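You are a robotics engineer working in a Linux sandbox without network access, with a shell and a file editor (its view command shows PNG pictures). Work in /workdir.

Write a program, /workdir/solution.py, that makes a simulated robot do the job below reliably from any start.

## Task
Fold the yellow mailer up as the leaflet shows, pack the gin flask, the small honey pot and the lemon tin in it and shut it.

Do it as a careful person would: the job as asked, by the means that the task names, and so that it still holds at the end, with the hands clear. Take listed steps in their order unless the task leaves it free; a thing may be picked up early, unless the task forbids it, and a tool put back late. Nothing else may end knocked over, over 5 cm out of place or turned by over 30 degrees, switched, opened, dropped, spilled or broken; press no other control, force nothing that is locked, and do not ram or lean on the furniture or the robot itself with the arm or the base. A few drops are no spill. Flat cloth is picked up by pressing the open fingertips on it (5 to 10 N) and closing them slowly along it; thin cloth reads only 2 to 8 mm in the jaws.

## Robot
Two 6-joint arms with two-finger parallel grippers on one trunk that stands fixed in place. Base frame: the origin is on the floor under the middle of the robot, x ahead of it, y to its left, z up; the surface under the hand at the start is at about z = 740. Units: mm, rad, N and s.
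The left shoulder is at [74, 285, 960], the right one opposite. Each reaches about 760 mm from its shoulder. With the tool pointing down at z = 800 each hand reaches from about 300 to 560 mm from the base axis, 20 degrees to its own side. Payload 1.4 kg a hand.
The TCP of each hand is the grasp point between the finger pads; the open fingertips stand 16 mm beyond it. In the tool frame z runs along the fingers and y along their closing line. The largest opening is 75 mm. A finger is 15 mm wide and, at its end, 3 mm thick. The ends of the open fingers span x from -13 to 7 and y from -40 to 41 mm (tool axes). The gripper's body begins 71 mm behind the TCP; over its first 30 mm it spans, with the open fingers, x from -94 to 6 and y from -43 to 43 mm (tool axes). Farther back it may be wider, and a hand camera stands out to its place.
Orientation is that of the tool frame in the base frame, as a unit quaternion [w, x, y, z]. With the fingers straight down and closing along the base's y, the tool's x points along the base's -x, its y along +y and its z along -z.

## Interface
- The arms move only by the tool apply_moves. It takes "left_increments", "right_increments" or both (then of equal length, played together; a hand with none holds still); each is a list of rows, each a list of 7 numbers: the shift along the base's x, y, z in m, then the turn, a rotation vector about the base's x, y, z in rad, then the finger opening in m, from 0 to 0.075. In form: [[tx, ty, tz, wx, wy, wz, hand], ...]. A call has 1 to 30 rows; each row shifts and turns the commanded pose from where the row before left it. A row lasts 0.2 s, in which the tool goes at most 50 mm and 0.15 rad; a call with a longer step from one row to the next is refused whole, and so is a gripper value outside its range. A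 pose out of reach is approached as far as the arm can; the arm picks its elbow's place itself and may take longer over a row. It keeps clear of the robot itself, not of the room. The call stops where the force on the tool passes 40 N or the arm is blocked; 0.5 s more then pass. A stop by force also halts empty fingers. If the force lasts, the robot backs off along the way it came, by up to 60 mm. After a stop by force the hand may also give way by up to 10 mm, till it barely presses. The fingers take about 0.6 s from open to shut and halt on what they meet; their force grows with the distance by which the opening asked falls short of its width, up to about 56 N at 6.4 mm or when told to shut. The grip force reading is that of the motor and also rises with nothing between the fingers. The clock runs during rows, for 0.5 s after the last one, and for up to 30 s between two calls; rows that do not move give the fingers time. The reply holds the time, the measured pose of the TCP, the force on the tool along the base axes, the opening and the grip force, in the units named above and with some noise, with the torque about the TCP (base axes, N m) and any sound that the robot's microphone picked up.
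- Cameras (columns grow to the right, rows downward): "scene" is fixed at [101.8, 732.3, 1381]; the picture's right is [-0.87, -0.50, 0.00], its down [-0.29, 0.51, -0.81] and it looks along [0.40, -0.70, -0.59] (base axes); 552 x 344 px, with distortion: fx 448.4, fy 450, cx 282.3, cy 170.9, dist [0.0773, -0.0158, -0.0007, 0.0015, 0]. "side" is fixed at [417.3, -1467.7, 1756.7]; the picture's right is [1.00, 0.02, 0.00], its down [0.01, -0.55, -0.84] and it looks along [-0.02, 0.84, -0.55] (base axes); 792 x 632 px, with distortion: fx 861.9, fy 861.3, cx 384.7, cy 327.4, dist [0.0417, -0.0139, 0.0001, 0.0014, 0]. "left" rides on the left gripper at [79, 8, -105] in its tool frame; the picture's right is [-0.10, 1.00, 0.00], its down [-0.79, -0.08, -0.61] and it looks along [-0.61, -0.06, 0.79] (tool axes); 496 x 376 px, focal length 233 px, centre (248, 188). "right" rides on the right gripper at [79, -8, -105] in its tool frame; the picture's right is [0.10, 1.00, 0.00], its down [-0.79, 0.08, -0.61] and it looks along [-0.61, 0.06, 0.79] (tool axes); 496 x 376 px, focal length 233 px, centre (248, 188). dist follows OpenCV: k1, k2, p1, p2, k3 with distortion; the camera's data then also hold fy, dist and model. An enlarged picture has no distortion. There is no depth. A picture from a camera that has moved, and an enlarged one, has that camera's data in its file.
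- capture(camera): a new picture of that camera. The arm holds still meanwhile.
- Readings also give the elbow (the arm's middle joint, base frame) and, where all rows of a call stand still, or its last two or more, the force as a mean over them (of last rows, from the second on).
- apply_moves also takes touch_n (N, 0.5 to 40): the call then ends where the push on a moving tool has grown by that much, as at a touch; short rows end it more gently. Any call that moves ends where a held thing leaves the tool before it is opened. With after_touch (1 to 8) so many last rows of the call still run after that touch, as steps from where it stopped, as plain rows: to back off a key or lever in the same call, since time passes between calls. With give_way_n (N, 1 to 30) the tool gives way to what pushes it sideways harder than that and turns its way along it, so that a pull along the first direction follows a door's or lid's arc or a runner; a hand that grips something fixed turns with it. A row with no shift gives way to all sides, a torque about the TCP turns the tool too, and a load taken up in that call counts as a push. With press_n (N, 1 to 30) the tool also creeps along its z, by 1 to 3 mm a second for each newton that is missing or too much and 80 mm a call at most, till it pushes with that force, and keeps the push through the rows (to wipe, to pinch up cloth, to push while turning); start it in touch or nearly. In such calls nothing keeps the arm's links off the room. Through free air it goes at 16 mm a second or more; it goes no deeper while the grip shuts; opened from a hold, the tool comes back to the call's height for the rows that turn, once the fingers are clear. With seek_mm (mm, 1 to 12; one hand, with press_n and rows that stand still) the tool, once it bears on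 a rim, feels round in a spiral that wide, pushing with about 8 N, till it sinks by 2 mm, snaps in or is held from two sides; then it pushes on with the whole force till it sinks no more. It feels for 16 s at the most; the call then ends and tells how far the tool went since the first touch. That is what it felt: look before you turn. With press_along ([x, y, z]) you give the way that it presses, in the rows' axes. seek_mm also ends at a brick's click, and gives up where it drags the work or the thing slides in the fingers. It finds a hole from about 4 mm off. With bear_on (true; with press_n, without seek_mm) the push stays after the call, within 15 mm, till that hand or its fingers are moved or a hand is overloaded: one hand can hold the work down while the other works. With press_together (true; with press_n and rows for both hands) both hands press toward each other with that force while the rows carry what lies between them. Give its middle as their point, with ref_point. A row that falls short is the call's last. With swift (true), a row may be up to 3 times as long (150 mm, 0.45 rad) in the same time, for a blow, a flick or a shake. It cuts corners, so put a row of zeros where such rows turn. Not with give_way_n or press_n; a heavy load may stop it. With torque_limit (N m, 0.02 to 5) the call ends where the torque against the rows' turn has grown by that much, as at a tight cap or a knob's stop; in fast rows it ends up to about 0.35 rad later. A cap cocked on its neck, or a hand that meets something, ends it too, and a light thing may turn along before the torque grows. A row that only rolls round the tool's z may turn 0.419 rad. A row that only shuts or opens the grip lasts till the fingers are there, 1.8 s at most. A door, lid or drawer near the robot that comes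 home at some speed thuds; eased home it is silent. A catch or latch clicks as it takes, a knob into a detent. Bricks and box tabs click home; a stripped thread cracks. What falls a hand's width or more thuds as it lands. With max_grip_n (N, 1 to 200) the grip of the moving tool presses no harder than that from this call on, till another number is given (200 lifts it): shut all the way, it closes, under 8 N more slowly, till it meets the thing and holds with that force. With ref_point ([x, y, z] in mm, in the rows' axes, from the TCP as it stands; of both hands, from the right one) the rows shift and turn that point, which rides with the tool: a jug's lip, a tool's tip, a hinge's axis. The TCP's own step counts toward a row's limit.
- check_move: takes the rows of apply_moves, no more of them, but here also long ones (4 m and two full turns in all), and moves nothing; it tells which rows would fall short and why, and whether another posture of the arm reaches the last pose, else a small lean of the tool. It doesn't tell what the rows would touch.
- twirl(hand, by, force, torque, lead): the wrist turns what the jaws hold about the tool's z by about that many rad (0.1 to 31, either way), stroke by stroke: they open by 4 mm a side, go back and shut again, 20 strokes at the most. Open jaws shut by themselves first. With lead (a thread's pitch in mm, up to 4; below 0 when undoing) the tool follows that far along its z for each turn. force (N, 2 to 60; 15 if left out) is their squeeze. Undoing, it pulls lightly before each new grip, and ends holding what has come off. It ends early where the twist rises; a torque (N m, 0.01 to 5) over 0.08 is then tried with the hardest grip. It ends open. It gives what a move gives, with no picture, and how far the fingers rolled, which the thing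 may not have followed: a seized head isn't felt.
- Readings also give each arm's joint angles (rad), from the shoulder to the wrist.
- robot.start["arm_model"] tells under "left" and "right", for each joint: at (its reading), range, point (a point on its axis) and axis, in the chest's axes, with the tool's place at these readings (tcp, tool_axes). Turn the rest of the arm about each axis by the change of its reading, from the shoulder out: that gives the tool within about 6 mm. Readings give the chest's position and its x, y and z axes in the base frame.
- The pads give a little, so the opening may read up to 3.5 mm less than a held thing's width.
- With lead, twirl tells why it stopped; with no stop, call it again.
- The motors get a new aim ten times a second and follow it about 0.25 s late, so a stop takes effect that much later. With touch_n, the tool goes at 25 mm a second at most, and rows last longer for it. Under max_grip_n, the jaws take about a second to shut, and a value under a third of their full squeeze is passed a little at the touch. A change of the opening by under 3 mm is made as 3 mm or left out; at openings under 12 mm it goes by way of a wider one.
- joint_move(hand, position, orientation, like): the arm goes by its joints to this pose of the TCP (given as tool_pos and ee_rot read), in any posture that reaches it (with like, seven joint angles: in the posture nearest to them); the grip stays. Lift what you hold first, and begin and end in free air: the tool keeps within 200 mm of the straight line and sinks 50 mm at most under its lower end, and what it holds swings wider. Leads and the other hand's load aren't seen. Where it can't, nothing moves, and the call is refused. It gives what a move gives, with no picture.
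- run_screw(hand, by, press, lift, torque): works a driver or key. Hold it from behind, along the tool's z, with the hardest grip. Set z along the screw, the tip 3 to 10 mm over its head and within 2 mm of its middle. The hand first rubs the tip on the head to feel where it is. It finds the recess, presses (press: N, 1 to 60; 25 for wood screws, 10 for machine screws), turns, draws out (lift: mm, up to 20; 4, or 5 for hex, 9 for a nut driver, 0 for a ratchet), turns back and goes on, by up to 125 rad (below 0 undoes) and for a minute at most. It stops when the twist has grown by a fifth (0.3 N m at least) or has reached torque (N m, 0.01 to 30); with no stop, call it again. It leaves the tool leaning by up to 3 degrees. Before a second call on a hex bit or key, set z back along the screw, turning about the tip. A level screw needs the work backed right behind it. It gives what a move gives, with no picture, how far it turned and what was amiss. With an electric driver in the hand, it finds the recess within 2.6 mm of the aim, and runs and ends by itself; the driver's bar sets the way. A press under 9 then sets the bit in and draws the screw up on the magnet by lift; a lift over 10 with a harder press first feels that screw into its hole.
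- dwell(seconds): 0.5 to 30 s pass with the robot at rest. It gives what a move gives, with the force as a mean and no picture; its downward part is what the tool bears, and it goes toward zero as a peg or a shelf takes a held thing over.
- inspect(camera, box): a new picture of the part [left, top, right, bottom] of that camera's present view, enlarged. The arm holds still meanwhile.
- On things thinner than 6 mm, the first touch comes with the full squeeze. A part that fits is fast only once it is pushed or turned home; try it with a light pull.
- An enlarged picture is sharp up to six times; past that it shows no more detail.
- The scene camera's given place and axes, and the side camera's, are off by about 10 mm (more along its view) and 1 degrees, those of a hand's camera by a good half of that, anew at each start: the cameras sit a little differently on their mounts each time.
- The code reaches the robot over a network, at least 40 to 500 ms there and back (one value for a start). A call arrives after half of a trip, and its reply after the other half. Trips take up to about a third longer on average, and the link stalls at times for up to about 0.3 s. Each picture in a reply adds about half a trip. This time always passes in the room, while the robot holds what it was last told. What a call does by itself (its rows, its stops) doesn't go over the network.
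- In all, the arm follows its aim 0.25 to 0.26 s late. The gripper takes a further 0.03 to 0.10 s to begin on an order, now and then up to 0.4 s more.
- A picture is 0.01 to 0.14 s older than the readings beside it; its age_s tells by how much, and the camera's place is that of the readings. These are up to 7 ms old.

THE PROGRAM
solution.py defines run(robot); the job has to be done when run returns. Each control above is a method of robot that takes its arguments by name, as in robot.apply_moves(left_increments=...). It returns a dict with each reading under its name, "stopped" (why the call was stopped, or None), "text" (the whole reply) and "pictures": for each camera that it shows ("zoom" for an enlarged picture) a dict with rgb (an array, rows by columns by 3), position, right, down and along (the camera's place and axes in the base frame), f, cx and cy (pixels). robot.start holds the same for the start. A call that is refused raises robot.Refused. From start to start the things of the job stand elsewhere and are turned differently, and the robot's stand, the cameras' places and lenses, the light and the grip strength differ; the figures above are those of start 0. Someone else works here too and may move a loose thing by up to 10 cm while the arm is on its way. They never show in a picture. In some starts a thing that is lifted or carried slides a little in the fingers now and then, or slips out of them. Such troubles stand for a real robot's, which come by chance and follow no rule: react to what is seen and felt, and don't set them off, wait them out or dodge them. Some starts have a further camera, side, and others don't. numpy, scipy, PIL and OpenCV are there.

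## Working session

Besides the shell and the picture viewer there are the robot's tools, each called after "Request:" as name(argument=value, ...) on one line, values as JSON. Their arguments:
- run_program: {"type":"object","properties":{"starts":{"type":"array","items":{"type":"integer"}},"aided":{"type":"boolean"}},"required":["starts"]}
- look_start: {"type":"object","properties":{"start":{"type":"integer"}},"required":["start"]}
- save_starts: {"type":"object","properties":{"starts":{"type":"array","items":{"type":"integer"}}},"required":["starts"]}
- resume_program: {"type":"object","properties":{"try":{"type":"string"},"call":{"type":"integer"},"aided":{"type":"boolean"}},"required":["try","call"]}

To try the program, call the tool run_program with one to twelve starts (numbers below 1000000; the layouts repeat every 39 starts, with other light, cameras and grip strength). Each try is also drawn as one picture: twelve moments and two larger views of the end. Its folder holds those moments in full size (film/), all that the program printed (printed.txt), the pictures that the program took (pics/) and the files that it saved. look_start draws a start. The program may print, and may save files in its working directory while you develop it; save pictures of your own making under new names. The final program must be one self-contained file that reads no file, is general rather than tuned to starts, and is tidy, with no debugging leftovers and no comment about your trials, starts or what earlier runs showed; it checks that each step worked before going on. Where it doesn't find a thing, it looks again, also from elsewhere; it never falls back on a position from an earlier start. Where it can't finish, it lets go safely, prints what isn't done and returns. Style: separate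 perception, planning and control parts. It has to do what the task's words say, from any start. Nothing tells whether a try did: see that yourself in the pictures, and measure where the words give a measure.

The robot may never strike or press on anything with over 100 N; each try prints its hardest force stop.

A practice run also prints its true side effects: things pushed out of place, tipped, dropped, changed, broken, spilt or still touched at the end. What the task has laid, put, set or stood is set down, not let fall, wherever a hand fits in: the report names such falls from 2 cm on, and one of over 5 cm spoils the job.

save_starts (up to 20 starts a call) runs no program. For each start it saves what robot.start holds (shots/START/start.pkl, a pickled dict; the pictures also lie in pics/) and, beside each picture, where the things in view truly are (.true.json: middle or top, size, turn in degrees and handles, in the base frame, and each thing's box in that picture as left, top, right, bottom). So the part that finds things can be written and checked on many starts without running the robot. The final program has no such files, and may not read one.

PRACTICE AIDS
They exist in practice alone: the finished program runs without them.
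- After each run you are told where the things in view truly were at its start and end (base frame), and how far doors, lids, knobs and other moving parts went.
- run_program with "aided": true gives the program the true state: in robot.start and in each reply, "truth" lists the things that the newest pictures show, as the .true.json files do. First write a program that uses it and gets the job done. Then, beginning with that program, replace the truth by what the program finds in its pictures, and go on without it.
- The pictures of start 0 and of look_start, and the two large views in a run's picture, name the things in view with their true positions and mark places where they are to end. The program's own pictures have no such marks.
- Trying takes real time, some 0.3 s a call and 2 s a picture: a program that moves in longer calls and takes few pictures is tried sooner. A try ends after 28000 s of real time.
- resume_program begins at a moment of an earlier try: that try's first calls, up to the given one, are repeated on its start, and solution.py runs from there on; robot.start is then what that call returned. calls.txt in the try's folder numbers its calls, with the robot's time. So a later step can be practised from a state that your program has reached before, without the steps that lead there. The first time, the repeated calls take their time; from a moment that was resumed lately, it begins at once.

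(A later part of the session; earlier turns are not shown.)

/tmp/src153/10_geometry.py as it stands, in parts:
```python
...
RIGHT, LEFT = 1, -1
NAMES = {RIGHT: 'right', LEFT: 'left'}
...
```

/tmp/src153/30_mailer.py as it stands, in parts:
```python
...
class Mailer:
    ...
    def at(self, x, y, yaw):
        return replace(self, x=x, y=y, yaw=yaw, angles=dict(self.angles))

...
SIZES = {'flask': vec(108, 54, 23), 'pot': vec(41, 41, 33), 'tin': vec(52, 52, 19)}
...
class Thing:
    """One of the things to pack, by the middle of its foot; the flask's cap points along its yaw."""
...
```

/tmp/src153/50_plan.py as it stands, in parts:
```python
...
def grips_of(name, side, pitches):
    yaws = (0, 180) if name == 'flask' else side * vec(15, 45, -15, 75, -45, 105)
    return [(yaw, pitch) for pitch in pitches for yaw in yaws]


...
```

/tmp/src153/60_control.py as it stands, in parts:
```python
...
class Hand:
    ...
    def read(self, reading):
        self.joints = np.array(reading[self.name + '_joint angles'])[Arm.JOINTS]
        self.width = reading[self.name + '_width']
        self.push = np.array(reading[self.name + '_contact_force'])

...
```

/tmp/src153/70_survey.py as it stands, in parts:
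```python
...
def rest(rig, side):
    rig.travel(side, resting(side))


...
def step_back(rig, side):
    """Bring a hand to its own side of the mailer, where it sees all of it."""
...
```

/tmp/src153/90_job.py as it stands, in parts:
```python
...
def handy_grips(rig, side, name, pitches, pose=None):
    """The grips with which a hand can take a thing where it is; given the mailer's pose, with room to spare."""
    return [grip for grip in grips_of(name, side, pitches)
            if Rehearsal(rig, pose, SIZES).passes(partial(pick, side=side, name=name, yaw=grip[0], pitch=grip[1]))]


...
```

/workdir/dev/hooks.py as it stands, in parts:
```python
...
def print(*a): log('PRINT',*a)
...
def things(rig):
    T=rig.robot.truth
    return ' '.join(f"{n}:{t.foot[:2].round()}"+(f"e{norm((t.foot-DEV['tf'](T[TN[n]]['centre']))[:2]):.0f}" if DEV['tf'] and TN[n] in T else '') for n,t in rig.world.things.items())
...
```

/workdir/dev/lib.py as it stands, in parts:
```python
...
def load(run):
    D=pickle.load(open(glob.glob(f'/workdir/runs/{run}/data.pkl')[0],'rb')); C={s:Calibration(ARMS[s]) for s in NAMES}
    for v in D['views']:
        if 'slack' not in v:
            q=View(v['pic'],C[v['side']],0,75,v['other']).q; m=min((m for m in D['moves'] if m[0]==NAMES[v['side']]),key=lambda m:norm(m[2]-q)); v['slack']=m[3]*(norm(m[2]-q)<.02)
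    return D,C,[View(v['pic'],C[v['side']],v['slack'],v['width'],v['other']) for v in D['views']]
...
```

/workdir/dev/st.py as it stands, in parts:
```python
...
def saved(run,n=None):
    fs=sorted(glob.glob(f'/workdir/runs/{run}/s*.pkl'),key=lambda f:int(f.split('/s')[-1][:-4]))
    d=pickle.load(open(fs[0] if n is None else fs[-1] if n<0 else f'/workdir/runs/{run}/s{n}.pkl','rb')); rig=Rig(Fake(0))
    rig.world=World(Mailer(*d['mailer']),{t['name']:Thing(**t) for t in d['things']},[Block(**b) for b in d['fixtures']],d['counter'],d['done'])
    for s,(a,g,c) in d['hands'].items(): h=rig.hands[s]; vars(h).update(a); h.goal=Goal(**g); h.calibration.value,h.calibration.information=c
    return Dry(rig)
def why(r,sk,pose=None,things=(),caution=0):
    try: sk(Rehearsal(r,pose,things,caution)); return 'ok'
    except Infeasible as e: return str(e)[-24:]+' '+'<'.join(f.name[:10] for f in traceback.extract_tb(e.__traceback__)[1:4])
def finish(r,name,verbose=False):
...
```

```bash
cd /workdir; cat src/60_control.py
```

```text
# ======================================================================================
# Control
# ======================================================================================

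class Hand:
    """The state of one arm's control. Its soft joints are led by their friction and the wanted push."""
    STIFFNESS = vec(80, 80, 80, 12, 10, 10) * 1000
    FRICTION = vec(5, 11, 9, 7.5, 7, 5.5) / 1000

    def __init__(self, side, reading):
        self.arm, self.name = ARMS[side], NAMES[side]
        self.calibration = Calibration(self.arm)
        self.lag, self.bias, self.load = self.FRICTION.copy(), np.zeros(6), None
        self.read(reading)
        self.reset(self.width)

    def read(self, reading):
        self.joints = np.array(reading[self.name + '_joint angles'])[Arm.JOINTS]
        self.width = reading[self.name + '_width']
        self.push = np.array(reading[self.name + '_contact_force'])

    def true_joints(self):
        return self.joints + self.calibration.offsets(self.joints) - Calibration.PLAY * self.slack

    def reset(self, width):
        """Take up the arm where it is, as the robot does after a stop."""
        self.command, self.slack, self.bias = self.joints.copy(), np.zeros(6), np.zeros(6)
        self.doubt = 0.6
        self.rebase(width)

    def rebase(self, width):
        self.q = self.true_joints()
        self.goal = Goal(*self.arm.pose(self.q), width, NO_FORCE)

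    def tip(self, at=NO_FORCE):
        place, turn = self.pose()
        return place + turn @ at

    def pose(self):
        return self.arm.pose(self.true_joints())

    def holds(self):
        """Whether the load is still between the fingers."""
        return self.width > self.load.thing.size[1] - 8

    def opening(self, width):
        """How far the fingers stand apart when told this width."""
        return np.maximum(width, self.load.thing.size[1] if self.load else 0)

    def spheres(self, q, width):
        return self.arm.spheres(q, self.opening(width))

    def give(self, direction, at):
        """How many mm the hand gives way per newton along a direction."""
        levers = self.arm.levers(self.q, self.goal.place + self.goal.turn @ at)
        return ((levers @ direction) ** 2 / self.STIFFNESS).sum()

    def commands(self, path, forces):
        """Joint commands that make the arm follow these true joint angles and push with these forces."""
        slack, slacks = self.slack, []
        for step in np.diff(np.vstack([self.q, path]), axis=0):
            slack = np.clip(slack + step / 0.002, -1, 1)
            slacks.append(slack)
        torque = (self.arm.levers(path) @ forces[..., None])[..., 0]
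        readings = path - self.calibration.offsets(path - self.calibration.offsets(path))
        commands = readings + (self.lag + Calibration.PLAY) * slacks + self.bias + torque / self.STIFFNESS
        return np.clip(commands, Arm.LOW + 0.015, Arm.HIGH - 0.015), slack

    def adapt(self):
        """Learn friction and sag from where a free move ended, and after a stop what the robot took for its command."""
        error = np.clip(self.command - self.joints - self.lag * self.slack - self.bias, -0.06, 0.06)
        self.command, self.doubt = self.command - self.doubt * error, self.doubt / (1 + self.doubt)
        error = np.clip(error, -0.012, 0.012)
        self.lag = np.clip(self.lag + 0.07 * error * self.slack, 0.3 * self.FRICTION, 2.2 * self.FRICTION)
        self.bias = self.bias + 0.07 * error


class Rig:
    """Moves the two hands along checked paths and takes pictures with their cameras."""
    ROOM, GAP, SPARE, NEARER = -0.01, -2, 0, (0, 8, 14, 20)

    def __init__(self, robot):
        self.robot, self.world, self.heard, self.hiccups = robot, World(), '', 0
        self.hands, self.tries = {side: Hand(side, robot.start) for side in NAMES}, collections.Counter()
        self.caution = 0

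    def hull(self, side):
        hand = self.hands[side]
        return hand.spheres(hand.q, hand.goal.width)

    def move(self, goals, step=25, hold=0, free=False, **options):
        """Lead the hands through their waypoints, side by side; free says that nothing is touched."""
        goals = {side: way if isinstance(way, list) else [way] for side, way in goals.items()}
        last = {side: self.hands[side].goal for side in goals}
        rows = {side: [] for side in goals}
        for k in range(max(map(len, goals.values()))):
            ahead = {side: way[min(k, len(way) - 1)].after(last[side]) for side, way in goals.items()}
            twist = {side: vector_of(ahead[side].turn @ last[side].turn.T) for side in goals}
            count = max(max(norm(ahead[side].place - last[side].place) / step, norm(twist[side]) / 0.11,
                            norm(ahead[side].force - last[side].force) / 5, 1) for side in goals)
            share = np.linspace(0, 1, int(np.ceil(count)) + 1)[1:]
            for side, (a, b) in ((side, (last[side], ahead[side])) for side in goals):
                rows[side].append((a.place + share[:, None] * (b.place - a.place),
                                   spin(unit(twist[side]), share * norm(twist[side])) @ a.turn,
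                                   np.full(len(share), b.width), a.force + share[:, None] * (b.force - a.force)))
            last = ahead
        plans = {}
        for side, parts in rows.items():
            places, turns, widths, forces = (np.concatenate(part) for part in zip(*parts))
            path, room = ARMS[side].solve(places, turns)
            if room.min() < self.ROOM and room[room.argmin():].min() < room[0] - 1e-3 or room[-1] < self.ROOM:
                raise Infeasible(f'the {NAMES[side]} hand cannot reach')
            plans[side] = path, widths, forces
        self.check(plans)
        self.play(plans, last, hold, free, options)

    def check(self, plans):
        hulls = {side: self.hands[side].spheres(*plans[side][:2]) if side in plans else self.hull(side) for side in NAMES}
        gaps = {'the other arm': arm_gap(hulls[RIGHT], hulls[LEFT]) - 4}
        for side, (path, _, forces) in plans.items():
            commands = self.hands[side].commands(path, forces)[0]
            gaps[f'the robot with its {NAMES[side]} hand'] = body_gap(ARMS[side], commands) - self.SPARE
            gaps[f'the limit of reach of its {NAMES[side]} hand'] = 100 * (commands[:, 2] - Arm.BEND - 0.22) - self.SPARE / 2
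            gaps[f'the counter with its {NAMES[side]} hand'] = counter_gap(hulls[side]) - self.SPARE
            gaps[f'a fixture with its {NAMES[side]} hand'] = clearance(hulls[side], RADII, self.world.fixtures) - 6 - self.SPARE
        for what, gap in gaps.items():
            if gap.min() < min(self.GAP, gap[0] - 1) or gap[-1] < min(self.GAP, gap[0]):
                raise Infeasible('a move would meet ' + what)

    def router(self, side, width):
        hand = self.hands[side]
        return Router(hand.arm, hand.calibration.offsets(hand.q), hand.opening(width), self.world.solids(), self.hull(-side), hand.load)

    def travel(self, side, goal):
        """Bring a hand to a pose through free air, round whatever is in the way."""
        hand = self.hands[side]
        goal = replace(goal, force=NO_FORCE).after(hand.goal)
        end, room = hand.arm.solve(goal.place, goal.turn)
        router = self.router(side, goal.width)
        self.require(room > self.ROOM, f'the {hand.name} hand cannot reach', Infeasible)
        apart = clearance(hand.spheres(end, goal.width), RADII, self.world.fixtures) - 4
        self.require(router.gaps(end) > self.GAP - 4 and min(apart, body_gap(hand.arm, end - router.offsets)) > self.SPARE,
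                     f'the {hand.name} hand has no room', Infeasible)
        stops = self.route(router, hand.q, end)
        if stops is None:
            raise Infeasible(f'the {hand.name} hand finds no free way')
        path = np.vstack([router.line(a, b)[1:] for a, b in zip([hand.q] + stops, stops)])
        self.play({side: (path, np.full(len(path), goal.width), np.zeros((len(path), 3)))}, {side: goal}, 0, True, {})

    def route(self, router, start, end):
        return router.route(start, end)

    def play(self, plans, goals, hold, free, options):
        """Turn joint paths into rows and send them."""
        commands, slacks, rows = {}, {}, []
        for side, (path, widths, forces) in plans.items():
            hand = self.hands[side]
            commands[side], slacks[side] = hand.commands(path, forces)
            places, turns = hand.arm.pose(np.vstack([hand.command, commands[side]]))
            shifts = np.diff(places - TIP * turns[..., 2], axis=0) / 1000
            twists = vector_of(turns[1:] @ np.swapaxes(turns[:-1], 1, 2))
            rows.append(np.column_stack([shifts, twists, np.clip(widths, 0, OPEN) / 1000]))
        rows = np.stack(rows, 1)
        parts = np.maximum(norm(rows[..., :3]) / 0.049, norm(rows[..., 3:6]) / 0.148).max(1).astype(int) + 1
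        rows[..., :6] /= parts[:, None, None]
        rows = np.concatenate([np.repeat(rows, parts, 0)] + [rows[-1:] * np.eye(7)[6]] * hold)
        for first in range(0, len(rows), 30):
            stop = self.send({side: rows[first:first + 30, k].tolist() for k, side in enumerate(plans)}, options)
            if stop:
                return self.play(*self.remainder(stop, plans, goals, free), hold, False, options)
        self.hiccups = 0
        for side, hand in ((side, self.hands[side]) for side in plans):
            hand.command, hand.slack, hand.q, hand.goal = commands[side][-1], slacks[side], plans[side][0][-1], goals[side]
            if free:
                hand.adapt()

    def send(self, rows, options):
        """Send rows; tells what stopped them, if anything did."""
        try:
            reply = self.robot.apply_moves(**{NAMES[side] + '_increments': part for side, part in rows.items()}, **options)
        except self.robot.Refused as refusal:
            raise Setback(f'a move was refused ({refusal})') from refusal
        for hand in self.hands.values():
            hand.read(reply)
            if f'{hand.name} hand out of reach' in reply['text']:
                hand.doubt = 0.9
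        self.heard += ' '.join(line for line in reply['text'].split('\n') if line.startswith('heard'))
        return reply['stopped']

    def remainder(self, stop, plans, goals, free):
        """What is left of a move that was stopped.

        It goes on where card only snapped out of the jaws, and more gently where a wanted push came out too hard.
        """
        snapped = 'held thing' in stop and not any(hand.load for hand in self.hands.values())
        pressed = 'force' in stop and not free and any(norm(goals.get(side, hand.goal).force) > 4 for side, hand in self.hands.items())
        count, share = max(len(path) for path, _, _ in plans.values()), 0.7 if pressed else 1
        plans, goals = dict(plans), dict(goals)
        for side, hand in self.hands.items():
            q, goal = hand.q, goals.get(side, hand.goal)
            hand.reset(goal.width)
            if side not in plans:
                q, goal = (hand.q, replace(hand.goal, force=goal.force)) if pressed else (q, goal)
                plans[side] = [np.array([part] * count) for part in (q, goal.width, goal.force)]
            goals[side] = replace(goal, force=share * goal.force)
        self.hiccups += 1
        if self.hiccups > 3 - pressed or not (snapped or pressed):
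            raise Setback(stop.split(' (the readings')[0])
        done = sum(norm(plans[side][0] - hand.q) for side, hand in self.hands.items()).argmin()
        return {side: (path[done:], widths[done:], share * forces[done:]) for side, (path, widths, forces) in plans.items()}, goals

    def settle(self, side, tolerance=1.8):
        """Repeat the last free waypoint until the hand stands on it."""
        hand = self.hands[side]
        for _ in range(3):
            error = norm(hand.tip() - hand.goal.place)
            if error < tolerance:
                return
            if error > 25:
                raise Setback(f'the {hand.name} hand is held up')
            hand.q, hand.doubt = hand.true_joints(), max(hand.doubt, 0.4 * (error > 4))
            self.move({side: Goal()}, free=True)

    def view(self, side, picture=None):
        """What a hand's camera sees now."""
        hand, other = self.hands[side], self.hands[-side]
        picture = picture or self.robot.capture(camera=hand.name)['pictures'][hand.name]
        q = other.true_joints()
        joints = other.arm.chain(q)[2]
        limbs = np.vstack([np.linspace(joints[k], joints[k + 1], 7) for k in (1, 2)])
        spheres = [np.c_[other.arm.spheres(q, other.width), RADII], np.insert(limbs, 3, 45, 1)]
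        if hand.load:
            spheres.append(hand.load.spheres(*hand.pose()))
        return View(picture, hand.calibration, hand.slack, hand.width, np.vstack(spheres))

    def look(self, side, unsure, shift=3., free=False):
        """Bring what is known of the mailer up to date; unsure gives the creases that may be far off.

        A free hand that sees the mailer well refines its calibration too.
        """
        mailer, hand, view = self.world.mailer, self.hands[side], self.view(side)
        doubt = {**doubts(mailer, shift), **unsure}
        fit = Fit(mailer, doubt, [view])
        self.require(fit.found > min(0.35 * fit.expected, 20 + 0.16 * fit.expected) or fit.expected < 25, 'the mailer is not as expected')
        if free and fit.quality > 0.7 and fit.found > 40:
            before = hand.true_joints()
            fit = Fit(mailer, doubt, [view], learn=True)
            fit.teach()
            hand.q = hand.q + hand.true_joints() - before
            hand.goal = Goal(*hand.arm.pose(hand.q)).after(hand.goal)
        self.world.mailer = fit.mailer

    def choose(self, side, options):
        """See which of these sets of crease angles the mailer has."""
        mailer = self.world.mailer
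        self.expect(mailer.bent(options[explained(mailer, options, [self.view(side)]).argmax()]))

    def pose(self, side):
        """Where a hand truly is."""
        return self.hands[side].pose()

    def expect(self, mailer):
        self.world.mailer = mailer

    def confirm(self, condition):
        return condition

    def require(self, condition, complaint, kind=Setback):
        if not (condition if kind is Infeasible else self.confirm(condition)):
            raise kind(complaint)

    def spot(self, side, name):
        """Look closely at a thing that a hand is about to take; tells how far it is from where it was."""
        world, view = self.world, self.view(side)
        thing, colours = world.things.pop(name), Colours(view, world)
        found = polish(thing, [colours])
        if norm(found.foot - thing.foot) > 8 or colours.match(found)[0] < 0.5:
            found = find_things(world.unpacked(), [view], world).get(name)
        self.require(found and norm(found.foot - thing.foot) < 140, f'the {name} is not where it was')
        world.things[name] = found
        return norm(found.foot - thing.foot)

    def keep_clear(self, side, goals, blocks, fingers=True):
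        """Make sure that at these waypoints the arm touches none of the blocks, with its fingers or apart from them."""
        hand = self.hands[side]
        goals = [goal.after(hand.goal) for goal in goals]
        q, _ = hand.arm.solve(np.array([goal.place for goal in goals]), np.array([goal.turn for goal in goals]))
        parts = fingers | ~FINGER
        gaps = clearance(hand.spheres(q, [goal.width for goal in goals])[:, parts], RADII[parts], blocks)
        self.require(gaps.min() > self.GAP + self.SPARE / 3, 'the hand has no room', Infeasible)


class Rehearsal(Rig):
    """Goes through a skill without moving, to learn whether it can be done and what room it takes.

    Margins are wider for a pose that the mailer has yet to be slid to.
    """
    MARGINS, NEARER = ((0.035, 3), (0.05, 6), (0.07, 10)), (0, 10)

    def __init__(self, rig, pose=None, things=(), caution=2):
        world = rig.world
        self.world = replace(world, mailer=world.mailer.at(*(world.mailer.pose if pose is None else pose)), packed=dict(world.packed),
                             things={name: thing for name, thing in world.things.items() if name in things})
        self.hands, self.heard, self.trace = {side: copy.copy(hand) for side, hand in rig.hands.items()}, '', []
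        self.ROOM, self.SPARE = self.MARGINS[rig.caution % 3 if pose is None else caution]
        self.expect(self.world.mailer)
        for side, hand in self.hands.items() if pose is not None else ():
            hand.goal = resting(side)
            hand.q = hand.arm.solve(hand.goal.place, hand.goal.turn)[0]

    def passes(self, skill):
        try:
            skill(self)
        except Infeasible:
            return False
        return True

    def swept(self):
        """Spheres round all that came low over the counter: x, y, z, radius."""
        parts = [np.insert(part.rim(), 3, 8, 1) if isinstance(part, Mailer) else part for part in self.trace]
        spheres = np.vstack(parts)
        return spheres[spheres[:, 2] - spheres[:, 3] < TABLE + 60]

    def route(self, router, start, end):
        return [end]

    def travel(self, side, goal):
        count = len(self.trace)
        super().travel(side, goal)
        self.trace[count] = self.trace[count][-len(RADII):]

    def play(self, plans, goals, hold, free, options):
        for side, (path, widths, _) in plans.items():
            hand = self.hands[side]
            hand.q, hand.goal = path[-1], goals[side]
            centres = hand.spheres(path, widths).reshape(-1, 3)
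            self.trace.append(np.column_stack([centres, np.tile(RADII, len(path))]))

    def expect(self, mailer):
        self.world.mailer = mailer
        self.trace.append(mailer)

    def pose(self, side):
        return self.hands[side].goal.place, self.hands[side].goal.turn

    def settle(self, side, tolerance=None):
        pass

    def look(self, side, unsure, shift=None, free=None):
        pass

    def spot(self, side, name):
        return 0

    def confirm(self, condition):
        return True


class Stance:
    """One hand at one end of the mailer.

    Skills are written in the mailer's frame, for its right end. A stance mirrors them to the
    left end, and with flip from front to back.
    """

    def __init__(self, rig, side, end=None, flip=1):
        self.rig, self.side, self.end, self.flip, self.hand = rig, side, end or side, flip, rig.hands[side]
        self.handed = vec(1, self.end * flip, 1)

    @property
    def frame(self):
        return self.rig.world.mailer.turn * [self.end, self.flip, 1]

    @property
    def now(self):
        """The hand's last waypoint."""
        goal, frame = self.hand.goal, self.frame
        return Goal((goal.place - self.rig.world.mailer.centre) @ frame, frame.T @ goal.turn * self.handed, goal.width)

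    def lag(self):
        """The way from the hand to its last waypoint."""
        return (self.hand.goal.place - self.rig.pose(self.side)[0]) @ self.frame

    def outward(self, goal):
        """A waypoint of this stance in the base frame."""
        frame, centre = self.frame, self.rig.world.mailer.centre
        maps = dict(place=lambda v: centre + frame @ v, turn=lambda v: frame @ v * self.handed,
                    force=lambda v: frame @ v, at=lambda v: v * self.handed)
        return replace(goal, **{key: f(getattr(goal, key)) for key, f in maps.items() if getattr(goal, key) is not None})

    def crease(self, name):
        if self.flip < 0:
            name = name.replace('front', 'back') if 'front' in name else name.replace('back', 'front')
        return name if name in PANELS else name + ENDS[self.end]

    def angle(self, name):
        return self.rig.world.mailer.angles[self.crease(name)]

    def expect(self, angles):
        self.rig.expect(self.rig.world.mailer.bent({self.crease(name): angle for name, angle in angles.items()}))

    def look(self, unsure=(), shift=3., free=False):
        self.rig.look(self.side, {self.crease(name): doubt for name, doubt in dict(unsure).items()}, shift, free)

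    def choose(self, *options):
        self.rig.choose(self.side, [{self.crease(name): angle for name, angle in option.items()} for option in options])

    def move(self, *goals, **options):
        self.rig.move({self.side: [self.outward(goal) for goal in goals]}, **options)

    def travel(self, goal):
        self.rig.travel(self.side, self.outward(goal))

    def approach(self, aim, unsure=(), shift=3., exact=True):
        """Travel to the waypoint that aim() gives and look; if exact, stand where it then is."""
        self.stand_off(self.travel, aim())
        self.look(unsure, shift, free=True)
        if exact:
            self.stand_off(partial(self.move, free=True), aim())
            self.rig.settle(self.side)

    def stand_off(self, go, goal):
        """Go to a waypoint short of the work; where there is no room for that, stand a little nearer to it."""
        for nearer in self.rig.NEARER[:-1]:
            with contextlib.suppress(Infeasible):
                return go(goal.back(-nearer))
        return go(goal.back(-self.rig.NEARER[-1]))

    def pinch(self, low, high, what):
        """Shut the fingers and make sure by their opening that they hold something."""
        self.move(Goal(width=0), hold=3, max_grip_n=200)
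        self.rig.require(low < self.hand.width < high, f'the fingers missed {what}')

    def release(self, width, distance):
        self.move(Goal(width=width, force=NO_FORCE), hold=2)
        self.stand_off(self.move, self.now.back(distance))

    def keep_clear(self, goals, panels, fingers=True):
        blocks = [block for block in self.rig.world.mailer.blocks() if block.name.startswith(panels)]
        self.rig.keep_clear(self.side, [self.outward(goal) for goal in goals], blocks, fingers)

    def follow(self, steps, force=0., most=16., within=np.inf):
        """Push through waypoints, each with its direction, as hard as it takes to keep up with them.

        The last one is repeated a few times while the hand is not within so many mm of it.
        """
        for count, (goal, direction) in enumerate(steps + steps[-1:] * 3, 1):
            self.move(replace(goal, force=force * direction), step=6)
            force = np.clip(force + 0.8 * self.shortfall(goal, direction), 0, most)
            if count >= len(steps) and self.lag() @ direction < within:
                break
        return force

    def shortfall(self, goal, direction):
        """How much more push along a direction it would have taken to get to this waypoint."""
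        at = NO_FORCE if goal.at is None else goal.at * self.handed
        lag = (self.outward(goal).place - self.hand.tip(at)) @ self.frame @ direction
        return lag / self.hand.give(self.frame @ direction, at)


def together(rig, moves, **options):
    """Move both hands at once; moves gives the waypoints for each stance."""
    rig.move({stance.side: [stance.outward(goal) for goal in goals] for stance, goals in moves.items()}, **options)
```

```bash
cd /workdir; cat > dev/stw.py <<'E'
import sys,pickle,glob,numpy as np
np.set_printoptions(precision=0,suppress=True,linewidth=200)
for d in sorted(glob.glob(f'runs/{sys.argv[1]}_start*')):
    D=pickle.load(open(d+'/data.pkl','rb')); out=[];prev=-9
    for c in D['cmd']:
        if c[-1]=='stow' and not c[2]:
            if c[0]-prev>3: out.append([])
            prev=c[0]; out[-1].append('%.0f'%c[8][2])
    print(d[-3:],' | '.join(' '.join(o) for o in out))
E
python3 dev/stw.py 154; cat dev/st.py; cat dev/show.py | head -30; sed -n 1,60p src/50_plan.py | head -5; grep -n "^def \|^class " src/50_plan.py
```

```text
195 -0 -0 -2 -3 -3 -0 | -1 -1 2 -1 0 0 2 | -1 -2 -3 -4 -4 -4 1
196 -1 -1 -3 -3 -4 -3 | -0 1 1 -1 -1 -1 -0 | -1 1 0 -3 -2 -3 -1
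197 -1 0 -1 -1 -0 -2 | -0 -1 -0 0 -1 -2 1 | -0 -1 -1 -1 -1 -1 -1
198 0 0 -2 -2 -2 0 | -1 -3 -3 -6 -6 -6 3 | -2 -2 -2 -3 -2 -2 1
199 -0 -0 -2 -2 -2 0 | -5 -5 -4 -1 -2 -2 -3 | -1 1 -0 -2 -2 -2 -1
200 -0 -1 -9 5
201 -0 -3 -4 -5 -7 -2 | -0 0 -1 -0 -0 -0 0 | -1 -1 1 -1 -1 -0 -0
202 1 0 -7 5 | -0 -1 -5 -5 -4 -1 | -1 -1 -4 -6 -7 -7 1 | 0 1 -3 -3 -3 -2 1
203 -0 0 -2 -2 -2 -3 | 1 1 1 -1 -1 -1 3 | 1 1 1 -2 -2 -2 1
204 -2 -2 -4 -4 -5 -3 | 1 1 0 -1 -1 -1 0 | -0 0 2 -2 -1 -2 0
205 -3 -2 -2 -2 -2 -3 | 1 2 2 1 1 1 3 | -1 -1 -0 -0 -0 -1 2
206 -2 -2 -6 -5 -4 -1 | -1 -1 -2 -4 -4 -4 3 | -1 -1 1 -2 -2 -2 2
exec(open('/workdir/dev/sim.py').read().split("if __name__")[0])
def saved(run,n=None):
    fs=sorted(glob.glob(f'/workdir/runs/{run}/s*.pkl'),key=lambda f:int(f.split('/s')[-1][:-4]))
    d=pickle.load(open(fs[0] if n is None else fs[-1] if n<0 else f'/workdir/runs/{run}/s{n}.pkl','rb')); rig=Rig(Fake(0))
    rig.world=World(Mailer(*d['mailer']),{t['name']:Thing(**t) for t in d['things']},[Block(**b) for b in d['fixtures']],d['counter'],d['done'])
    for s,(a,g,c) in d['hands'].items(): h=rig.hands[s]; vars(h).update(a); h.goal=Goal(**g); h.calibration.value,h.calibration.information=c
    return Dry(rig)
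def why(r,sk,pose=None,things=(),caution=0):
    try: sk(Rehearsal(r,pose,things,caution)); return 'ok'
    except Infeasible as e: return str(e)[-24:]+' '+'<'.join(f.name[:10] for f in traceback.extract_tb(e.__traceback__)[1:4])
def finish(r,name,verbose=False):
    out=[]; t0=time.time()
    for i in range(60):
        try:
            for s in NAMES: step_back(r,s)
            w=next_work(r)
            if not w: break
            sk=plan(r,w); out.append(describe(sk)); sk(r)
        except Setback as e: out.append('FAIL '+w.name+': '+str(e)+' '+'<'.join(f.name[:10] for f in traceback.extract_tb(e.__traceback__)[1:4])); break
    print(name,'cpu %.0f'%(time.time()-t0),'n',len(out),'sl',sum('slide' in o for o in out),'pk',sum('park' in o for o in out),r.world.mailer.pose.round(),out[-1] if out and ('FAIL' in out[-1] or 's=1 s=35 t=14' not in out[-1]) else '',flush=True)
    if verbose: print('\n'.join('   '+o for o in out))
if __name__=='__main__' and len(sys.argv)>2:
    for run in sys.argv[2:]:
        run,*n=run.split(':'); finish(saved(run,*map(int,n)),run,sys.argv[1]=='v')
# show.py run k i j ... : views with the true (t) or believed (m) outline or none (n)
exec(open('/workdir/dev/lib.py').read())
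V=views_of(sys.argv[1]); k=float(sys.argv[2][1:]); I=list(map(int,sys.argv[3:]))
sheet([draw(V[i],{'t':V[i].T,'m':V[i].M,'n':None}[sys.argv[2][0]],k) for i in I],min(len(I),int(1500//(496*k))))

# ======================================================================================
# Planning: what stands where, and free ways between
# ======================================================================================

7:class World:
29:def clearance(centres, radii, blocks):
41:def arm_gap(a, b):
48:def body_gap(arm, q):
56:def counter_gap(centres):
61:class Router:
137:def viewpoints(arm, target, turns, distances):
144:def attitudes(side, yaw, pitch):
155:def pose_gap(a, b):
160:def pose_line(a, b):
166:def placed(points, poses):
171:def pose_room(world, poses):
179:def poses_near(world, wanted, spacing):
189:def slides(world, target):
204:def grasp_of(thing, yaw, pitch):
211:def grips_of(name, side, pitches):
216:class Load:
232:def room_for(thing, swept):
237:def parking_places(world, thing, swept, busy):
254:class Goal:
289:def resting(side):
293:def facing(yaw=0, pitch=0, roll=0):
298:def leaning(pitch, roll):
302:def on_panel(name, angles, point, along, camera, **rest):
308:def outside_of(name, angles, point, gap=CARD / 2):
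314:def round_crease(crease, y, angle, radius, inward=0., onward=0., gap=0., **rest):
320:def on_ear(wall, rise, fold, pitch, along=26, up=24):
326:def on_front_wall(rise, x, slant, width=None):
331:def on_inner_wall(outer, top, inner, radius, gap=CARD / 2):
335:def outer_tip_at(place, roll, width, **rest):
340:def astride_wall(outer, inner, **rest):
347:def on_wing(fold, lid=0, twist=None, at=(100, 176), slant=62, **rest):
356:def round_flap(fold, radius):
361:def round_wing(fold, lid, behind, **rest):
368:def on_tuck(fold, lid, twist=None, **rest):
377:def behind_lid(lid, along, gap, slant, tilt, width, **rest):
384:def round_tuck(fold, lid, behind, slant, tilt, **rest):
391:def hold_tuck(lid, slant, tilt, **rest):
396:def on_lid(lid, gap=CARD / 2, weight=0., x=30):
```

```bash
cd /workdir; sed -n 7,28p src/50_plan.py; sed -n 204,253p src/50_plan.py; grep "SURVEY" runs/154_start200/log.txt | cut -c1-200; cat > /tmp/a.py <<'E'
exec(open('/workdir/dev/st.py').read().split("if __name__")[0])
for n in (394,430,443):
    r=saved('154_start200',n); t=r.world.things['flask']; print(n,t)
    for side in (LEFT,RIGHT):
      for g in grips_of('flask',side,(10,0,25,40,50,-10,-20)):
        print('  ',side,g,why(r,partial(pick,side=side,name='flask',yaw=g[0],pitch=g[1]),None,SIZES)) if n==443 and side==LEFT else 0
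D=pickle.load(open('/workdir/runs/154_start200/data.pkl','rb'))
for i in range(86,96): print(i,D['views'][i]['who'][:20],D['views'][i]['tt'].get('flask') and np.round(D['views'][i]['tt']['flask'][:4]),D['views'][i]['tt'].get('flask',[0]*5)[4],D['views'][i]['things'].get('flask') and np.round(D['views'][i]['things']['flask']))
E
OMP_NUM_THREADS=1 python3 /tmp/a.py
```

```text
class World:
    """All that is known about the counter."""
    mailer: Mailer = None
    things: dict = field(default_factory=dict)
    fixtures: list = field(default_factory=list)
    counter: tuple = (150., 900., -700., 700.)
    packed: dict = field(default_factory=dict)
    slipped: dict = field(default_factory=dict)

    def unpacked(self):
        return [name for name in SIZES if name not in self.packed]

    def on_counter(self, points, margin):
        front, back, right, left = self.counter
        x, y = points[..., 0], points[..., 1]
        return (x > front + margin) & (x < back - margin) & (y > right + margin) & (y < left - margin)

    def solids(self, mailer=True, but=None):
        blocks = self.fixtures + [thing.block() for name, thing in self.things.items() if name != but]
        return blocks + (self.mailer.blocks() if mailer and self.mailer else [])


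def grasp_of(thing, yaw, pitch):
    """The hand round a thing; for the flask, yaw counts from the way its cap points."""
    flask = thing.name == 'flask'
    middle = thing.foot + about(Z, thing.yaw) @ vec(-7 * flask, 0, thing.size[2] / 2 + 1)
    return Goal(middle, tool(yaw + thing.yaw * flask, pitch), min(OPEN, thing.size[1] + 24), at=-6 * Z)


def grips_of(name, side, pitches):
    yaws = (0, 180) if name == 'flask' else side * vec(15, 45, -15, 75, -45, 105)
    return [(yaw, pitch) for pitch in pitches for yaw in yaws]


class Load:
    """A held thing: where it was taken from, and how it sits in the hand that took it at this pose."""

    def __init__(self, thing, place, turn):
        self.thing, self.turn, self.foot = thing, turn, (thing.foot - place) @ turn * [1, 0, 1]
        counts, inner = np.ceil(thing.size / 20).astype(int), thing.size / 2 - 9
        points = np.array(list(itertools.product(*map(np.linspace, -inner, inner, counts + 1))))
        if thing.name != 'flask':
            points[:, :2] *= np.minimum(inner[0] / np.maximum(norm(points[:, :2]), 1), 1)[:, None]
        block = thing.block()
        self.points = self.foot + (points @ block.turn.T + block.centre - thing.foot) @ turn

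    def spheres(self, place, turn):
        return np.insert(place[..., None, :] + self.points @ np.swapaxes(turn, -1, -2), 3, 9, -1)


def room_for(thing, swept):
    """The gap between a thing and some spheres."""
    return (thing.block().distance(swept[:, :3]) - swept[:, 3]).min(initial=1e3)


def parking_places(world, thing, swept, busy):
    """Free places for a thing, clear of the swept spheres and best well away from the busy point."""
    spots = np.array([(x, y, TABLE) for x in range(230, 600, 25) for y in range(-550, 551, 25)], float)
    spots = spots[world.on_counter(spots, 30 + thing.size[0] / 2)]
    radius = norm(thing.size[:2]) / 2
    spots = spots[clearance(spots[:, None] + 15 * Z, radius, world.solids(but=thing.name)) > 35]
    cost = norm(spots - thing.foot) + np.abs(spots[:, 0] - 380) + 4 * np.maximum(370 - norm(spots[:, :2] - busy), 0)
    for spot in spots[np.argsort(cost)]:
        if (norm(swept[:, :2] - spot[:2]) - swept[:, 3]).min(initial=1e3) > radius + 20:
            yield spot


# ======================================================================================
# Planning: hand poses on the mailer, in its frame and for its right end
# ======================================================================================

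@dataclass
45 SURVEY [ 387.  -101.2  -71.8] [ 188.  733. -591.  558.] [array([500.9, 120.4])] flask:[293. 248.]e1 pot:[ 257. -362.]e1 tin:[ 328. -469.]e3Traceback (most recent call last):
  File "/tmp/a.py", line 1, in <module>
    exec(open('/workdir/dev/st.py').read().split("if __name__")[0])
    ~~~~^^^^^^^^^^^^^^^^^^^^^^^^^^^^^^^^^^^^^^^^^^^^^^^^^^^^^^^^^^^
  File "<string>", line 1
    exec(open('/workdir/dev/sim.py').read().split("
                                                  ^
SyntaxError: unterminated string literal (detected at line 1)
```

```bash
cd /workdir; sed -i '1s/.*/import sys; sys.argv=sys.argv[:1]; exec(open("\/workdir\/dev\/st.py").read())/' /tmp/a.py; OMP_NUM_THREADS=1 python3 /tmp/a.py
```

```text
394 Thing(name='flask', x=np.float64(293.297622886279), y=np.float64(247.60328275754387), yaw=np.float64(-166.19230517993347), floor=740.0)
430 Thing(name='flask', x=np.float64(296.797622886279), y=np.float64(250.10328275754387), yaw=np.float64(-166.19230517993347), floor=740.0)
443 Thing(name='flask', x=np.float64(301.6625608689005), y=np.float64(166.38896306082847), yaw=np.float64(9.1229007425259), floor=740.0)
   -1 (0, 10) the hand has no room pick<keep_clear<require
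   -1 (180, 10) e left hand cannot reach pick<travel<travel
   -1 (0, 0) he left hand has no room pick<travel<travel
   -1 (180, 0) e left hand cannot reach pick<travel<travel
   -1 (0, 25) robot with its left hand pick<move<check
   -1 (180, 25) e left hand cannot reach pick<travel<travel
   -1 (0, 40) he left hand has no room pick<travel<travel
   -1 (180, 40) e left hand cannot reach pick<travel<travel
   -1 (0, 50) he left hand has no room pick<travel<travel
   -1 (180, 50) e left hand cannot reach pick<travel<travel
   -1 (0, -10) the hand has no room pick<keep_clear<require
   -1 (180, -10) e left hand cannot reach pick<travel<travel
   -1 (0, -20) he left hand has no room pick<travel<travel
   -1 (180, -20) e left hand cannot reach pick<travel<travel
86 take_stock:1969<take [294. 249. 751. 194.] 0 [ 293.  248. -166.  740.]
87 take_stock:1969<take [294. 249. 751. 194.] 0 [ 293.  248. -166.  740.]
88 pick:1997<pack_flask [294. 249. 751. 194.] 0 [ 293.  248. -166.  740.]
89 stow:2390<pack_flask [398. -15. 817. 136.] 5 None
90 take_stock:1969<take [293. 251. 751. 194.] 0 [ 297.  250. -166.  740.]
91 take_stock:1969<take [293. 251. 751. 194.] 0 [ 297.  250. -166.  740.]
92 pick:1997<pack_flask [266. 155. 751. 193.] 0 [ 297.  250. -166.  740.]
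93 take_stock:1969<take [266. 155. 751. 193.] 0 [302. 166.   9. 740.]
94 take_stock:1969<take [266. 155. 751. 193.] 0 [302. 166.   9. 740.]
95 take_stock:1969<take [266. 155. 751. 193.] 0 [302. 166.   9. 740.]
```

```bash
cd /workdir; cat src/45_find.py; python3 dev/show.py 154_start200 n1 92 93 94
```

```text
# ======================================================================================
# Perception: the counter, the leaflet and the things to pack
# ======================================================================================

def find_counter(views):
    """The counter's front and back (x) and its right and left ends (y), where the bright top stops."""
    xs, ys = np.arange(110, 930, 3.), np.arange(-720, 720, 3.)
    points = np.dstack([*np.meshgrid(xs, ys), np.full((len(ys), len(xs)), TABLE)])
    light, total = 0, 1e-9
    for view in views:
        pixels = view.project(points)
        weight = sample(view.seen, pixels) * (view.depth(points) > 50) * unit(view.place - points)[..., 2] ** 8
        light, total = light + weight * sample(view.light, pixels), total + weight
    light = np.ma.masked_array(light / total, total < 1e-3)

    def rise(profile, places, allowed):
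        """Where the profile first gets bright; without a clear step, the first place that was seen."""
        seen = ~np.ma.getmaskarray(profile)
        profile = np.interp(np.arange(len(places)), np.flatnonzero(seen), profile[seen])
        steps = np.convolve(np.sqrt(profile), [1, 1, 1, 0, 0, 0, -1, -1, -1], 'same')
        steps = np.where(allowed, np.pad(steps[5:-5], 5), 0)
        return places[steps.argmax() if steps.max() > 4.5 else seen.argmax()]

    front = max(TRUNK.half[0], rise(np.ma.median(light[np.abs(ys) < 400], 0), xs, (xs > 140) & (xs < 400)))
    back = rise(np.ma.median(light[(ys > -450) & (ys < -50)], 0)[::-1], xs[::-1], np.abs(xs[::-1] - front - 530) < 70)
    across = np.ma.median(light[:, (xs > front + 50) & (xs < front + 200)], 1)
    return front, min(back, front + 545), rise(across, ys, ys < -420), rise(across[::-1], ys[::-1], ys[::-1] > 420)


def find_leaflet(mailer, views):
    """The leaflet, by the row of three yellow boxes along its foot."""
    figures = [(u, w, 1) for u in range(22, 130, 13) for w in (21, 36, 61, 76)]
    figures += [(middle + u, w, 1) for middle in (210, 346) for u in (-42, -21, 0, 21, 42) for w in (42, 58)]
    figures += [(u, w, -1) for u in (-6, 4, 145, 279) for w in (20, 35, 50, 65, 80)]
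    figures += [(u, w, -1) for u in range(15, 400, 25) for w in (-6, 5, 96)]
    figures = np.array(figures, float)
    points = np.column_stack([figures[:, 1] * sin(36), figures[:, 0], TABLE + figures[:, 1] * cos(36)])
    views = [copy.copy(view) for view in views]
    for view in views:
        view.evidence = (view.evidence + 0.3 * view.seen) * (1 - view.silhouette(mailer.outlines()))
    pose, score = best_pose(points, figures[:, 2] / len(figures), views, vec(570, 130, 0), vec(190, 220, 24))
    return leaflet_block(*pose) if score > 0.35 else None


def coloured_parts(thing):
    """Corners of the convex parts of a thing that stand out from the counter by their colour."""
    if thing.name == 'flask':
        body = [(x, y, z) for x, half in ((-54, 23), (-50, 27), (31, 27), (36, 21)) for y in (-half, half) for z in (3, 21)]
        parts = [body, [(x, y, z) for x in (36, 54) for y in (-9, 9) for z in (4, 19)]]
    else:
        radius, heights = (20.5, (2, 33)) if thing.name == 'pot' else (23.5, (19,))
        parts = [[(radius * cos(a), radius * sin(a), z) for a in range(0, 360, 20) for z in heights]]
    return [thing.foot + np.array(part) @ about(Z, thing.yaw).T for part in parts]


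class Colours:
    """The blue and the yellow patches of a view that belong neither to the mailer nor to the leaflet."""

    def __init__(self, view, world):
        self.view = view
        known = cv2.dilate(view.silhouette(world.mailer.outlines()) | view.cover(world.fixtures), np.ones((5, 5), 'u1'))
        pixels = np.dstack(np.meshgrid(*map(np.arange, view.light.shape[::-1])))
        ground = view.lift(pixels, TABLE + 10)
        counter = (world.on_counter(ground, -12) | world.on_counter(view.lift(pixels, TABLE + 34), 0)) * view.seen
        self.open = counter * (1 - known)
        plain = view.rgb[(self.open > 0) & (view.light > 60)]
        white = np.median(plain, 0) if len(plain) > 500 else vec(150, 150, 150)
        self.balanced = view.rgb / white.astype('f4')
        red, green, blue = self.balanced.transpose(2, 0, 1)
        brightest = self.balanced.max(2) + 0.07
        warm = np.clip(((np.minimum(red, 1.15 * green) - blue) / brightest - 0.16) * 12, -1, 1)
        cool = np.clip((((green + 2 * blue) / 3 - red) / brightest - 0.06) * 30, -1, 1)
        steep = counter * world.on_counter(ground, 6) * (unit(view.place - ground)[..., 2] > 0.4)
        patches = cv2.morphologyEx(((cool > 0) * steep).astype('u1'), cv2.MORPH_CLOSE, np.ones((3, 3), 'u1'))
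        for contour in cv2.findContours(patches, cv2.RETR_EXTERNAL, cv2.CHAIN_APPROX_SIMPLE)[0]:
            cv2.drawContours(patches, [cv2.convexHull(contour)], 0, 1, -1)
        cool = np.maximum(cool, 1.5 * cv2.erode(patches, np.ones((3, 3), 'u1')).astype('f4') - 1)
        self.maps = {True: cool * steep, False: warm * self.open}

    def candidates(self, name):
        """A thing at each patch of its colour that is large enough."""
        view, size = self.view, SIZES[name]
        _, labels, stats, middles = cv2.connectedComponentsWithStats((self.maps[name == 'flask'] > 0.3).astype('u1'))
        for label in np.flatnonzero(stats[1:, cv2.CC_STAT_AREA] > 40) + 1:
            place = view.lift(middles[label], TABLE + 0.8 * size[2])
            area = stats[label, cv2.CC_STAT_AREA] * (view.depth(place) / view.focal) ** 2
            red, green, blue = self.balanced[labels == label].mean(0)
            amber = (red - green) / max(red - blue, 0.01)
            if 0.2 < area / size[0] / size[1] < 3 and {'flask': True, 'pot': amber > 0.16, 'tin': amber < 0.22}[name]:
                spread = view.lift(np.argwhere(labels == label)[:, ::-1], TABLE + size[2])[:, :2]
                yaw = bearing(*np.linalg.eigh(np.cov(spread.T))[1][:, 1])
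                for turn in (0, 180)[:1 + (name == 'flask')]:
                    yield Thing(name, place[0], place[1], yaw + turn)

    def misses(self, thing):
        """Whether the view shows the thing's place clearly, and it is not there."""
        pixels = self.view.project(np.vstack(coloured_parts(thing)))
        clear = unit(self.view.place - thing.foot)[2] > 0.5 and 60 < self.view.depth(thing.foot) < 520
        return clear and sample(self.open, pixels).mean() > 0.9 and self.match(thing)[0] < 0.1

    def match(self, thing):
        """How much of the thing's outline holds its colour, from -1 to 1; and that in mm2."""
        parts = [self.view.project(part) for part in coloured_parts(thing)]
        depth = self.view.depth(thing.foot)
        low = np.floor(np.vstack(parts).min(0)).astype(int) - 1
        size = np.ceil(np.vstack(parts).max(0)).astype(int) + 2 - low
        if depth < 60 or size.max() > 400:
            return np.zeros(2)
        mask = np.zeros(size[::-1] * 3, 'u1')
        for part in parts:
            fill(mask, cv2.convexHull(((part - low) * 3 + 1).astype('f4'))[:, 0])
        mask = cv2.resize(mask.astype('f4'), tuple(size), interpolation=cv2.INTER_AREA)
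        patch = cv2.warpAffine(self.maps[thing.name == 'flask'], np.c_[np.eye(2), -low], tuple(size), flags=cv2.INTER_NEAREST)
        return (mask * patch).sum() * vec(1 / max(mask.sum(), 1), (depth / self.view.focal) ** 2)


def polish(thing, colours):
    """Shift a thing until it matches the colours best."""
    def score(candidate):
        return sum(colour.match(candidate)[0] for colour in colours)

    best = score(thing)
    for step in (5, 2.5, 1, 0.4):
        for _ in range(6):
            moves = [replace(thing, **{key: getattr(thing, key) + sign * step})
                     for key in POSE[:2 + (thing.name == 'flask')] for sign in (1, -1)]
            values = [score(move) for move in moves]
            if max(values) <= best:
                break
            best, thing = max(values), moves[int(np.argmax(values))]
    return thing


def find_things(names, views, world):
    """The named things, as far as the views show them."""
    colours = [Colours(view, world) for view in views]
    options = []
    for name in names:
        distinct = []
        for thing in (thing for colour in colours for thing in colour.candidates(name)):
            if all(norm(thing.foot - other.foot) > 20 or name == 'flask' and abs(wrap(thing.yaw - other.yaw)) > 40
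                   for other in distinct):
                distinct.append(thing)
        distinct = sorted(distinct, key=lambda thing: -sum(max(colour.match(thing)[0], 0) for colour in colours))[:4]
        rated = [(0, None)]
        for thing in distinct:
            seeing = [colour for colour in colours if colour.match(thing)[0] > 0.05]
            thing = polish(thing, seeing)
            matches = np.array([colour.match(thing) for colour in colours])
            if matches[:, 0].max() > 0.4:
                rated.append((np.maximum(matches[:, 1], 0.2 * matches[:, 1]).sum(), thing))
        options.append(rated)
    apart = [choice for choice in itertools.product(*options)
             if all(a is None or b is None or norm(a.foot - b.foot) > 32 for (_, a), (_, b) in itertools.combinations(choice, 2))]
    best = max(apart, key=lambda choice: sum(score for score, _ in choice))
    return {thing.name: thing for _, thing in best if thing}
```

View /workdir/v/a.png

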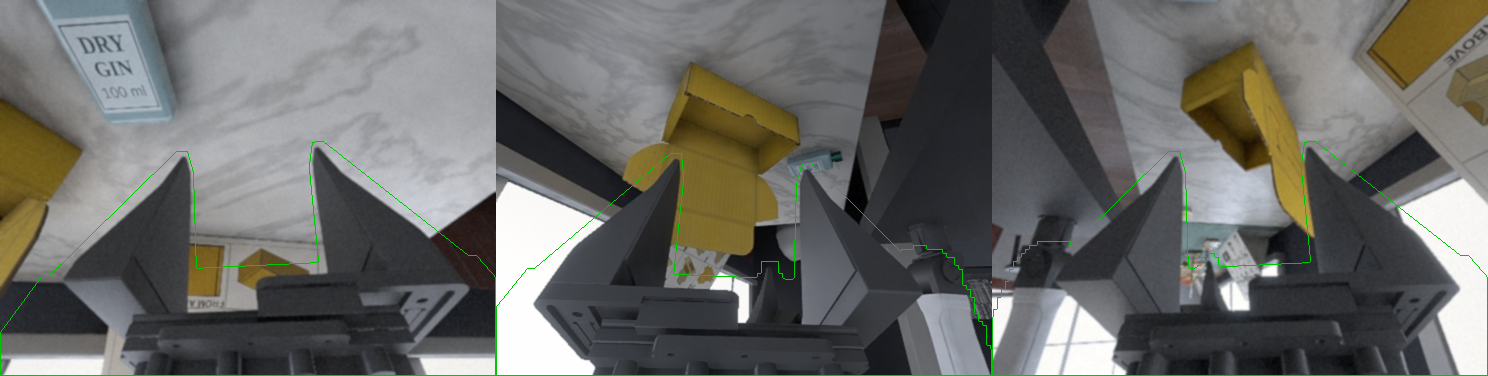

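```bash
cd /workdir; cat > /tmp/a.py <<'E'
import sys; sys.argv=sys.argv[:1]; exec(open("/workdir/dev/st.py").read())
r=saved('154_start200',443); r.world.things['flask']=Thing('flask',266,155,193)
for g in grips_of('flask',LEFT,(10,0,25,-10,-20)):
    if g[0]==180: print('  ',g,why(r,partial(pick,side=LEFT,name='flask',yaw=g[0],pitch=g[1]),None,SIZES))
finish(r,'x',True)
r=saved('154_start200',443); r.world.mailer=r.world.mailer.at(400,-250,-90); r.world.things={}
for s in NAMES: step_back(r,s)
rest(r,RIGHT)
print('graspable share of yaws; rows y, cols x=230..500')
for y in (60,120,180,240,320,400,480,540):
    row=[]
    for x in (230,250,275,300,350,400,450,500):
        c=''
        for yaw in (0,30,60,90,120,150):
            r.world.things['flask']=Thing('flask',x,y,yaw)
            c+='#' if handy_grips(r,LEFT,'flask',(10,0,25,40,50)) else '+' if handy_grips(r,LEFT,'flask',(-10,-20,-35)) else '.'
        row.append(c)
    print(y,*row)
E
time OMP_NUM_THREADS=1 python3 /tmp/a.py; grep -h SURVEY runs/1[2-5]*/log.txt | grep -o "flask:\[[^]]*\]" | tr -d '[]' | sed 's/flask://' | awk '{printf "(%d,%d) ", $1/10, $2/10}' | tr ' ' '\n' | sort -u | tr '\n' ' '
```

```text
   (180, 10) he left hand has no room pick<travel<travel
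   (180, 0) ok
   (180, 25) robot with its left hand pick<move<check
   (180, -10) he left hand has no room pick<travel<travel
   (180, -20) the hand has no room pick<keep_clear<require
x cpu 4 n 11 sl 2 pk 0 [402.   0. -90.] 
   pack_flask s=-1 g=(180, 0)
   make_room s=-1 p=10
   slide_by_side s=1 e=-1 p=46 p=[ 395.    0. -120.]
   pack_round s=1 n=pot g=(np.float64(45.0), 21)
   pack_round s=1 n=tin g=(np.float64(15.0), 26)
   slide_by_side s=-1 e=-1 p=46 p=[402.   0. -90.]
   twist_wings 
   twist_tuck s=1
   fold_wing s=1
   fold_wing s=-1
   shut_lid s=1 s=35 t=14
graspable share of yaws; rows y, cols x=230..500
60 +++.#+ ++#### ###### ###### ###### ###### ###### ######
120 ++#+#+ +##### ###### ###### ###### ###### ###### ###...
180 ++#+#+ +##### ###### ###### ###### ###### ###### #.....
240 ++###+ +##### ###### ###### ###### ###### ###### #.....
320 ++###+ +##### ###### ###### ###### ###### ###### #.....
400 ++#### ++#### ###### ###### ###### ###### ###### #.....
480 ###### ###### ###### ###### ###### ###### ###### #.....
540 ###### ###### ###### ###### ###### ###### ###### ##..##
(23,33) (24,33) (26,23) (28,46) (29,15) (29,24) (29,30) (29,46) (32,34) (32,41) (33,31) (33,39) (34,31) (34,40) (35,10) (35,19) (35,41) (35,42) (36,20) (36,21) (36,24) (36,41) (37,21) (37,22) (38,33) (38,42) (39,21) (39,23) (39,31) (39,40) (39,41) (40,31) (40,33) (41,27) (41,30) (41,31) (41,40) (41,41) (41,49) (42,49) (43,25) (43,30) (43,36) (45,35) (45,43) (46,20) (46,21) (46,43) (47,34) (52,30) 
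real	0m33.112s
user	0m32.496s
sys	0m0.078s
```

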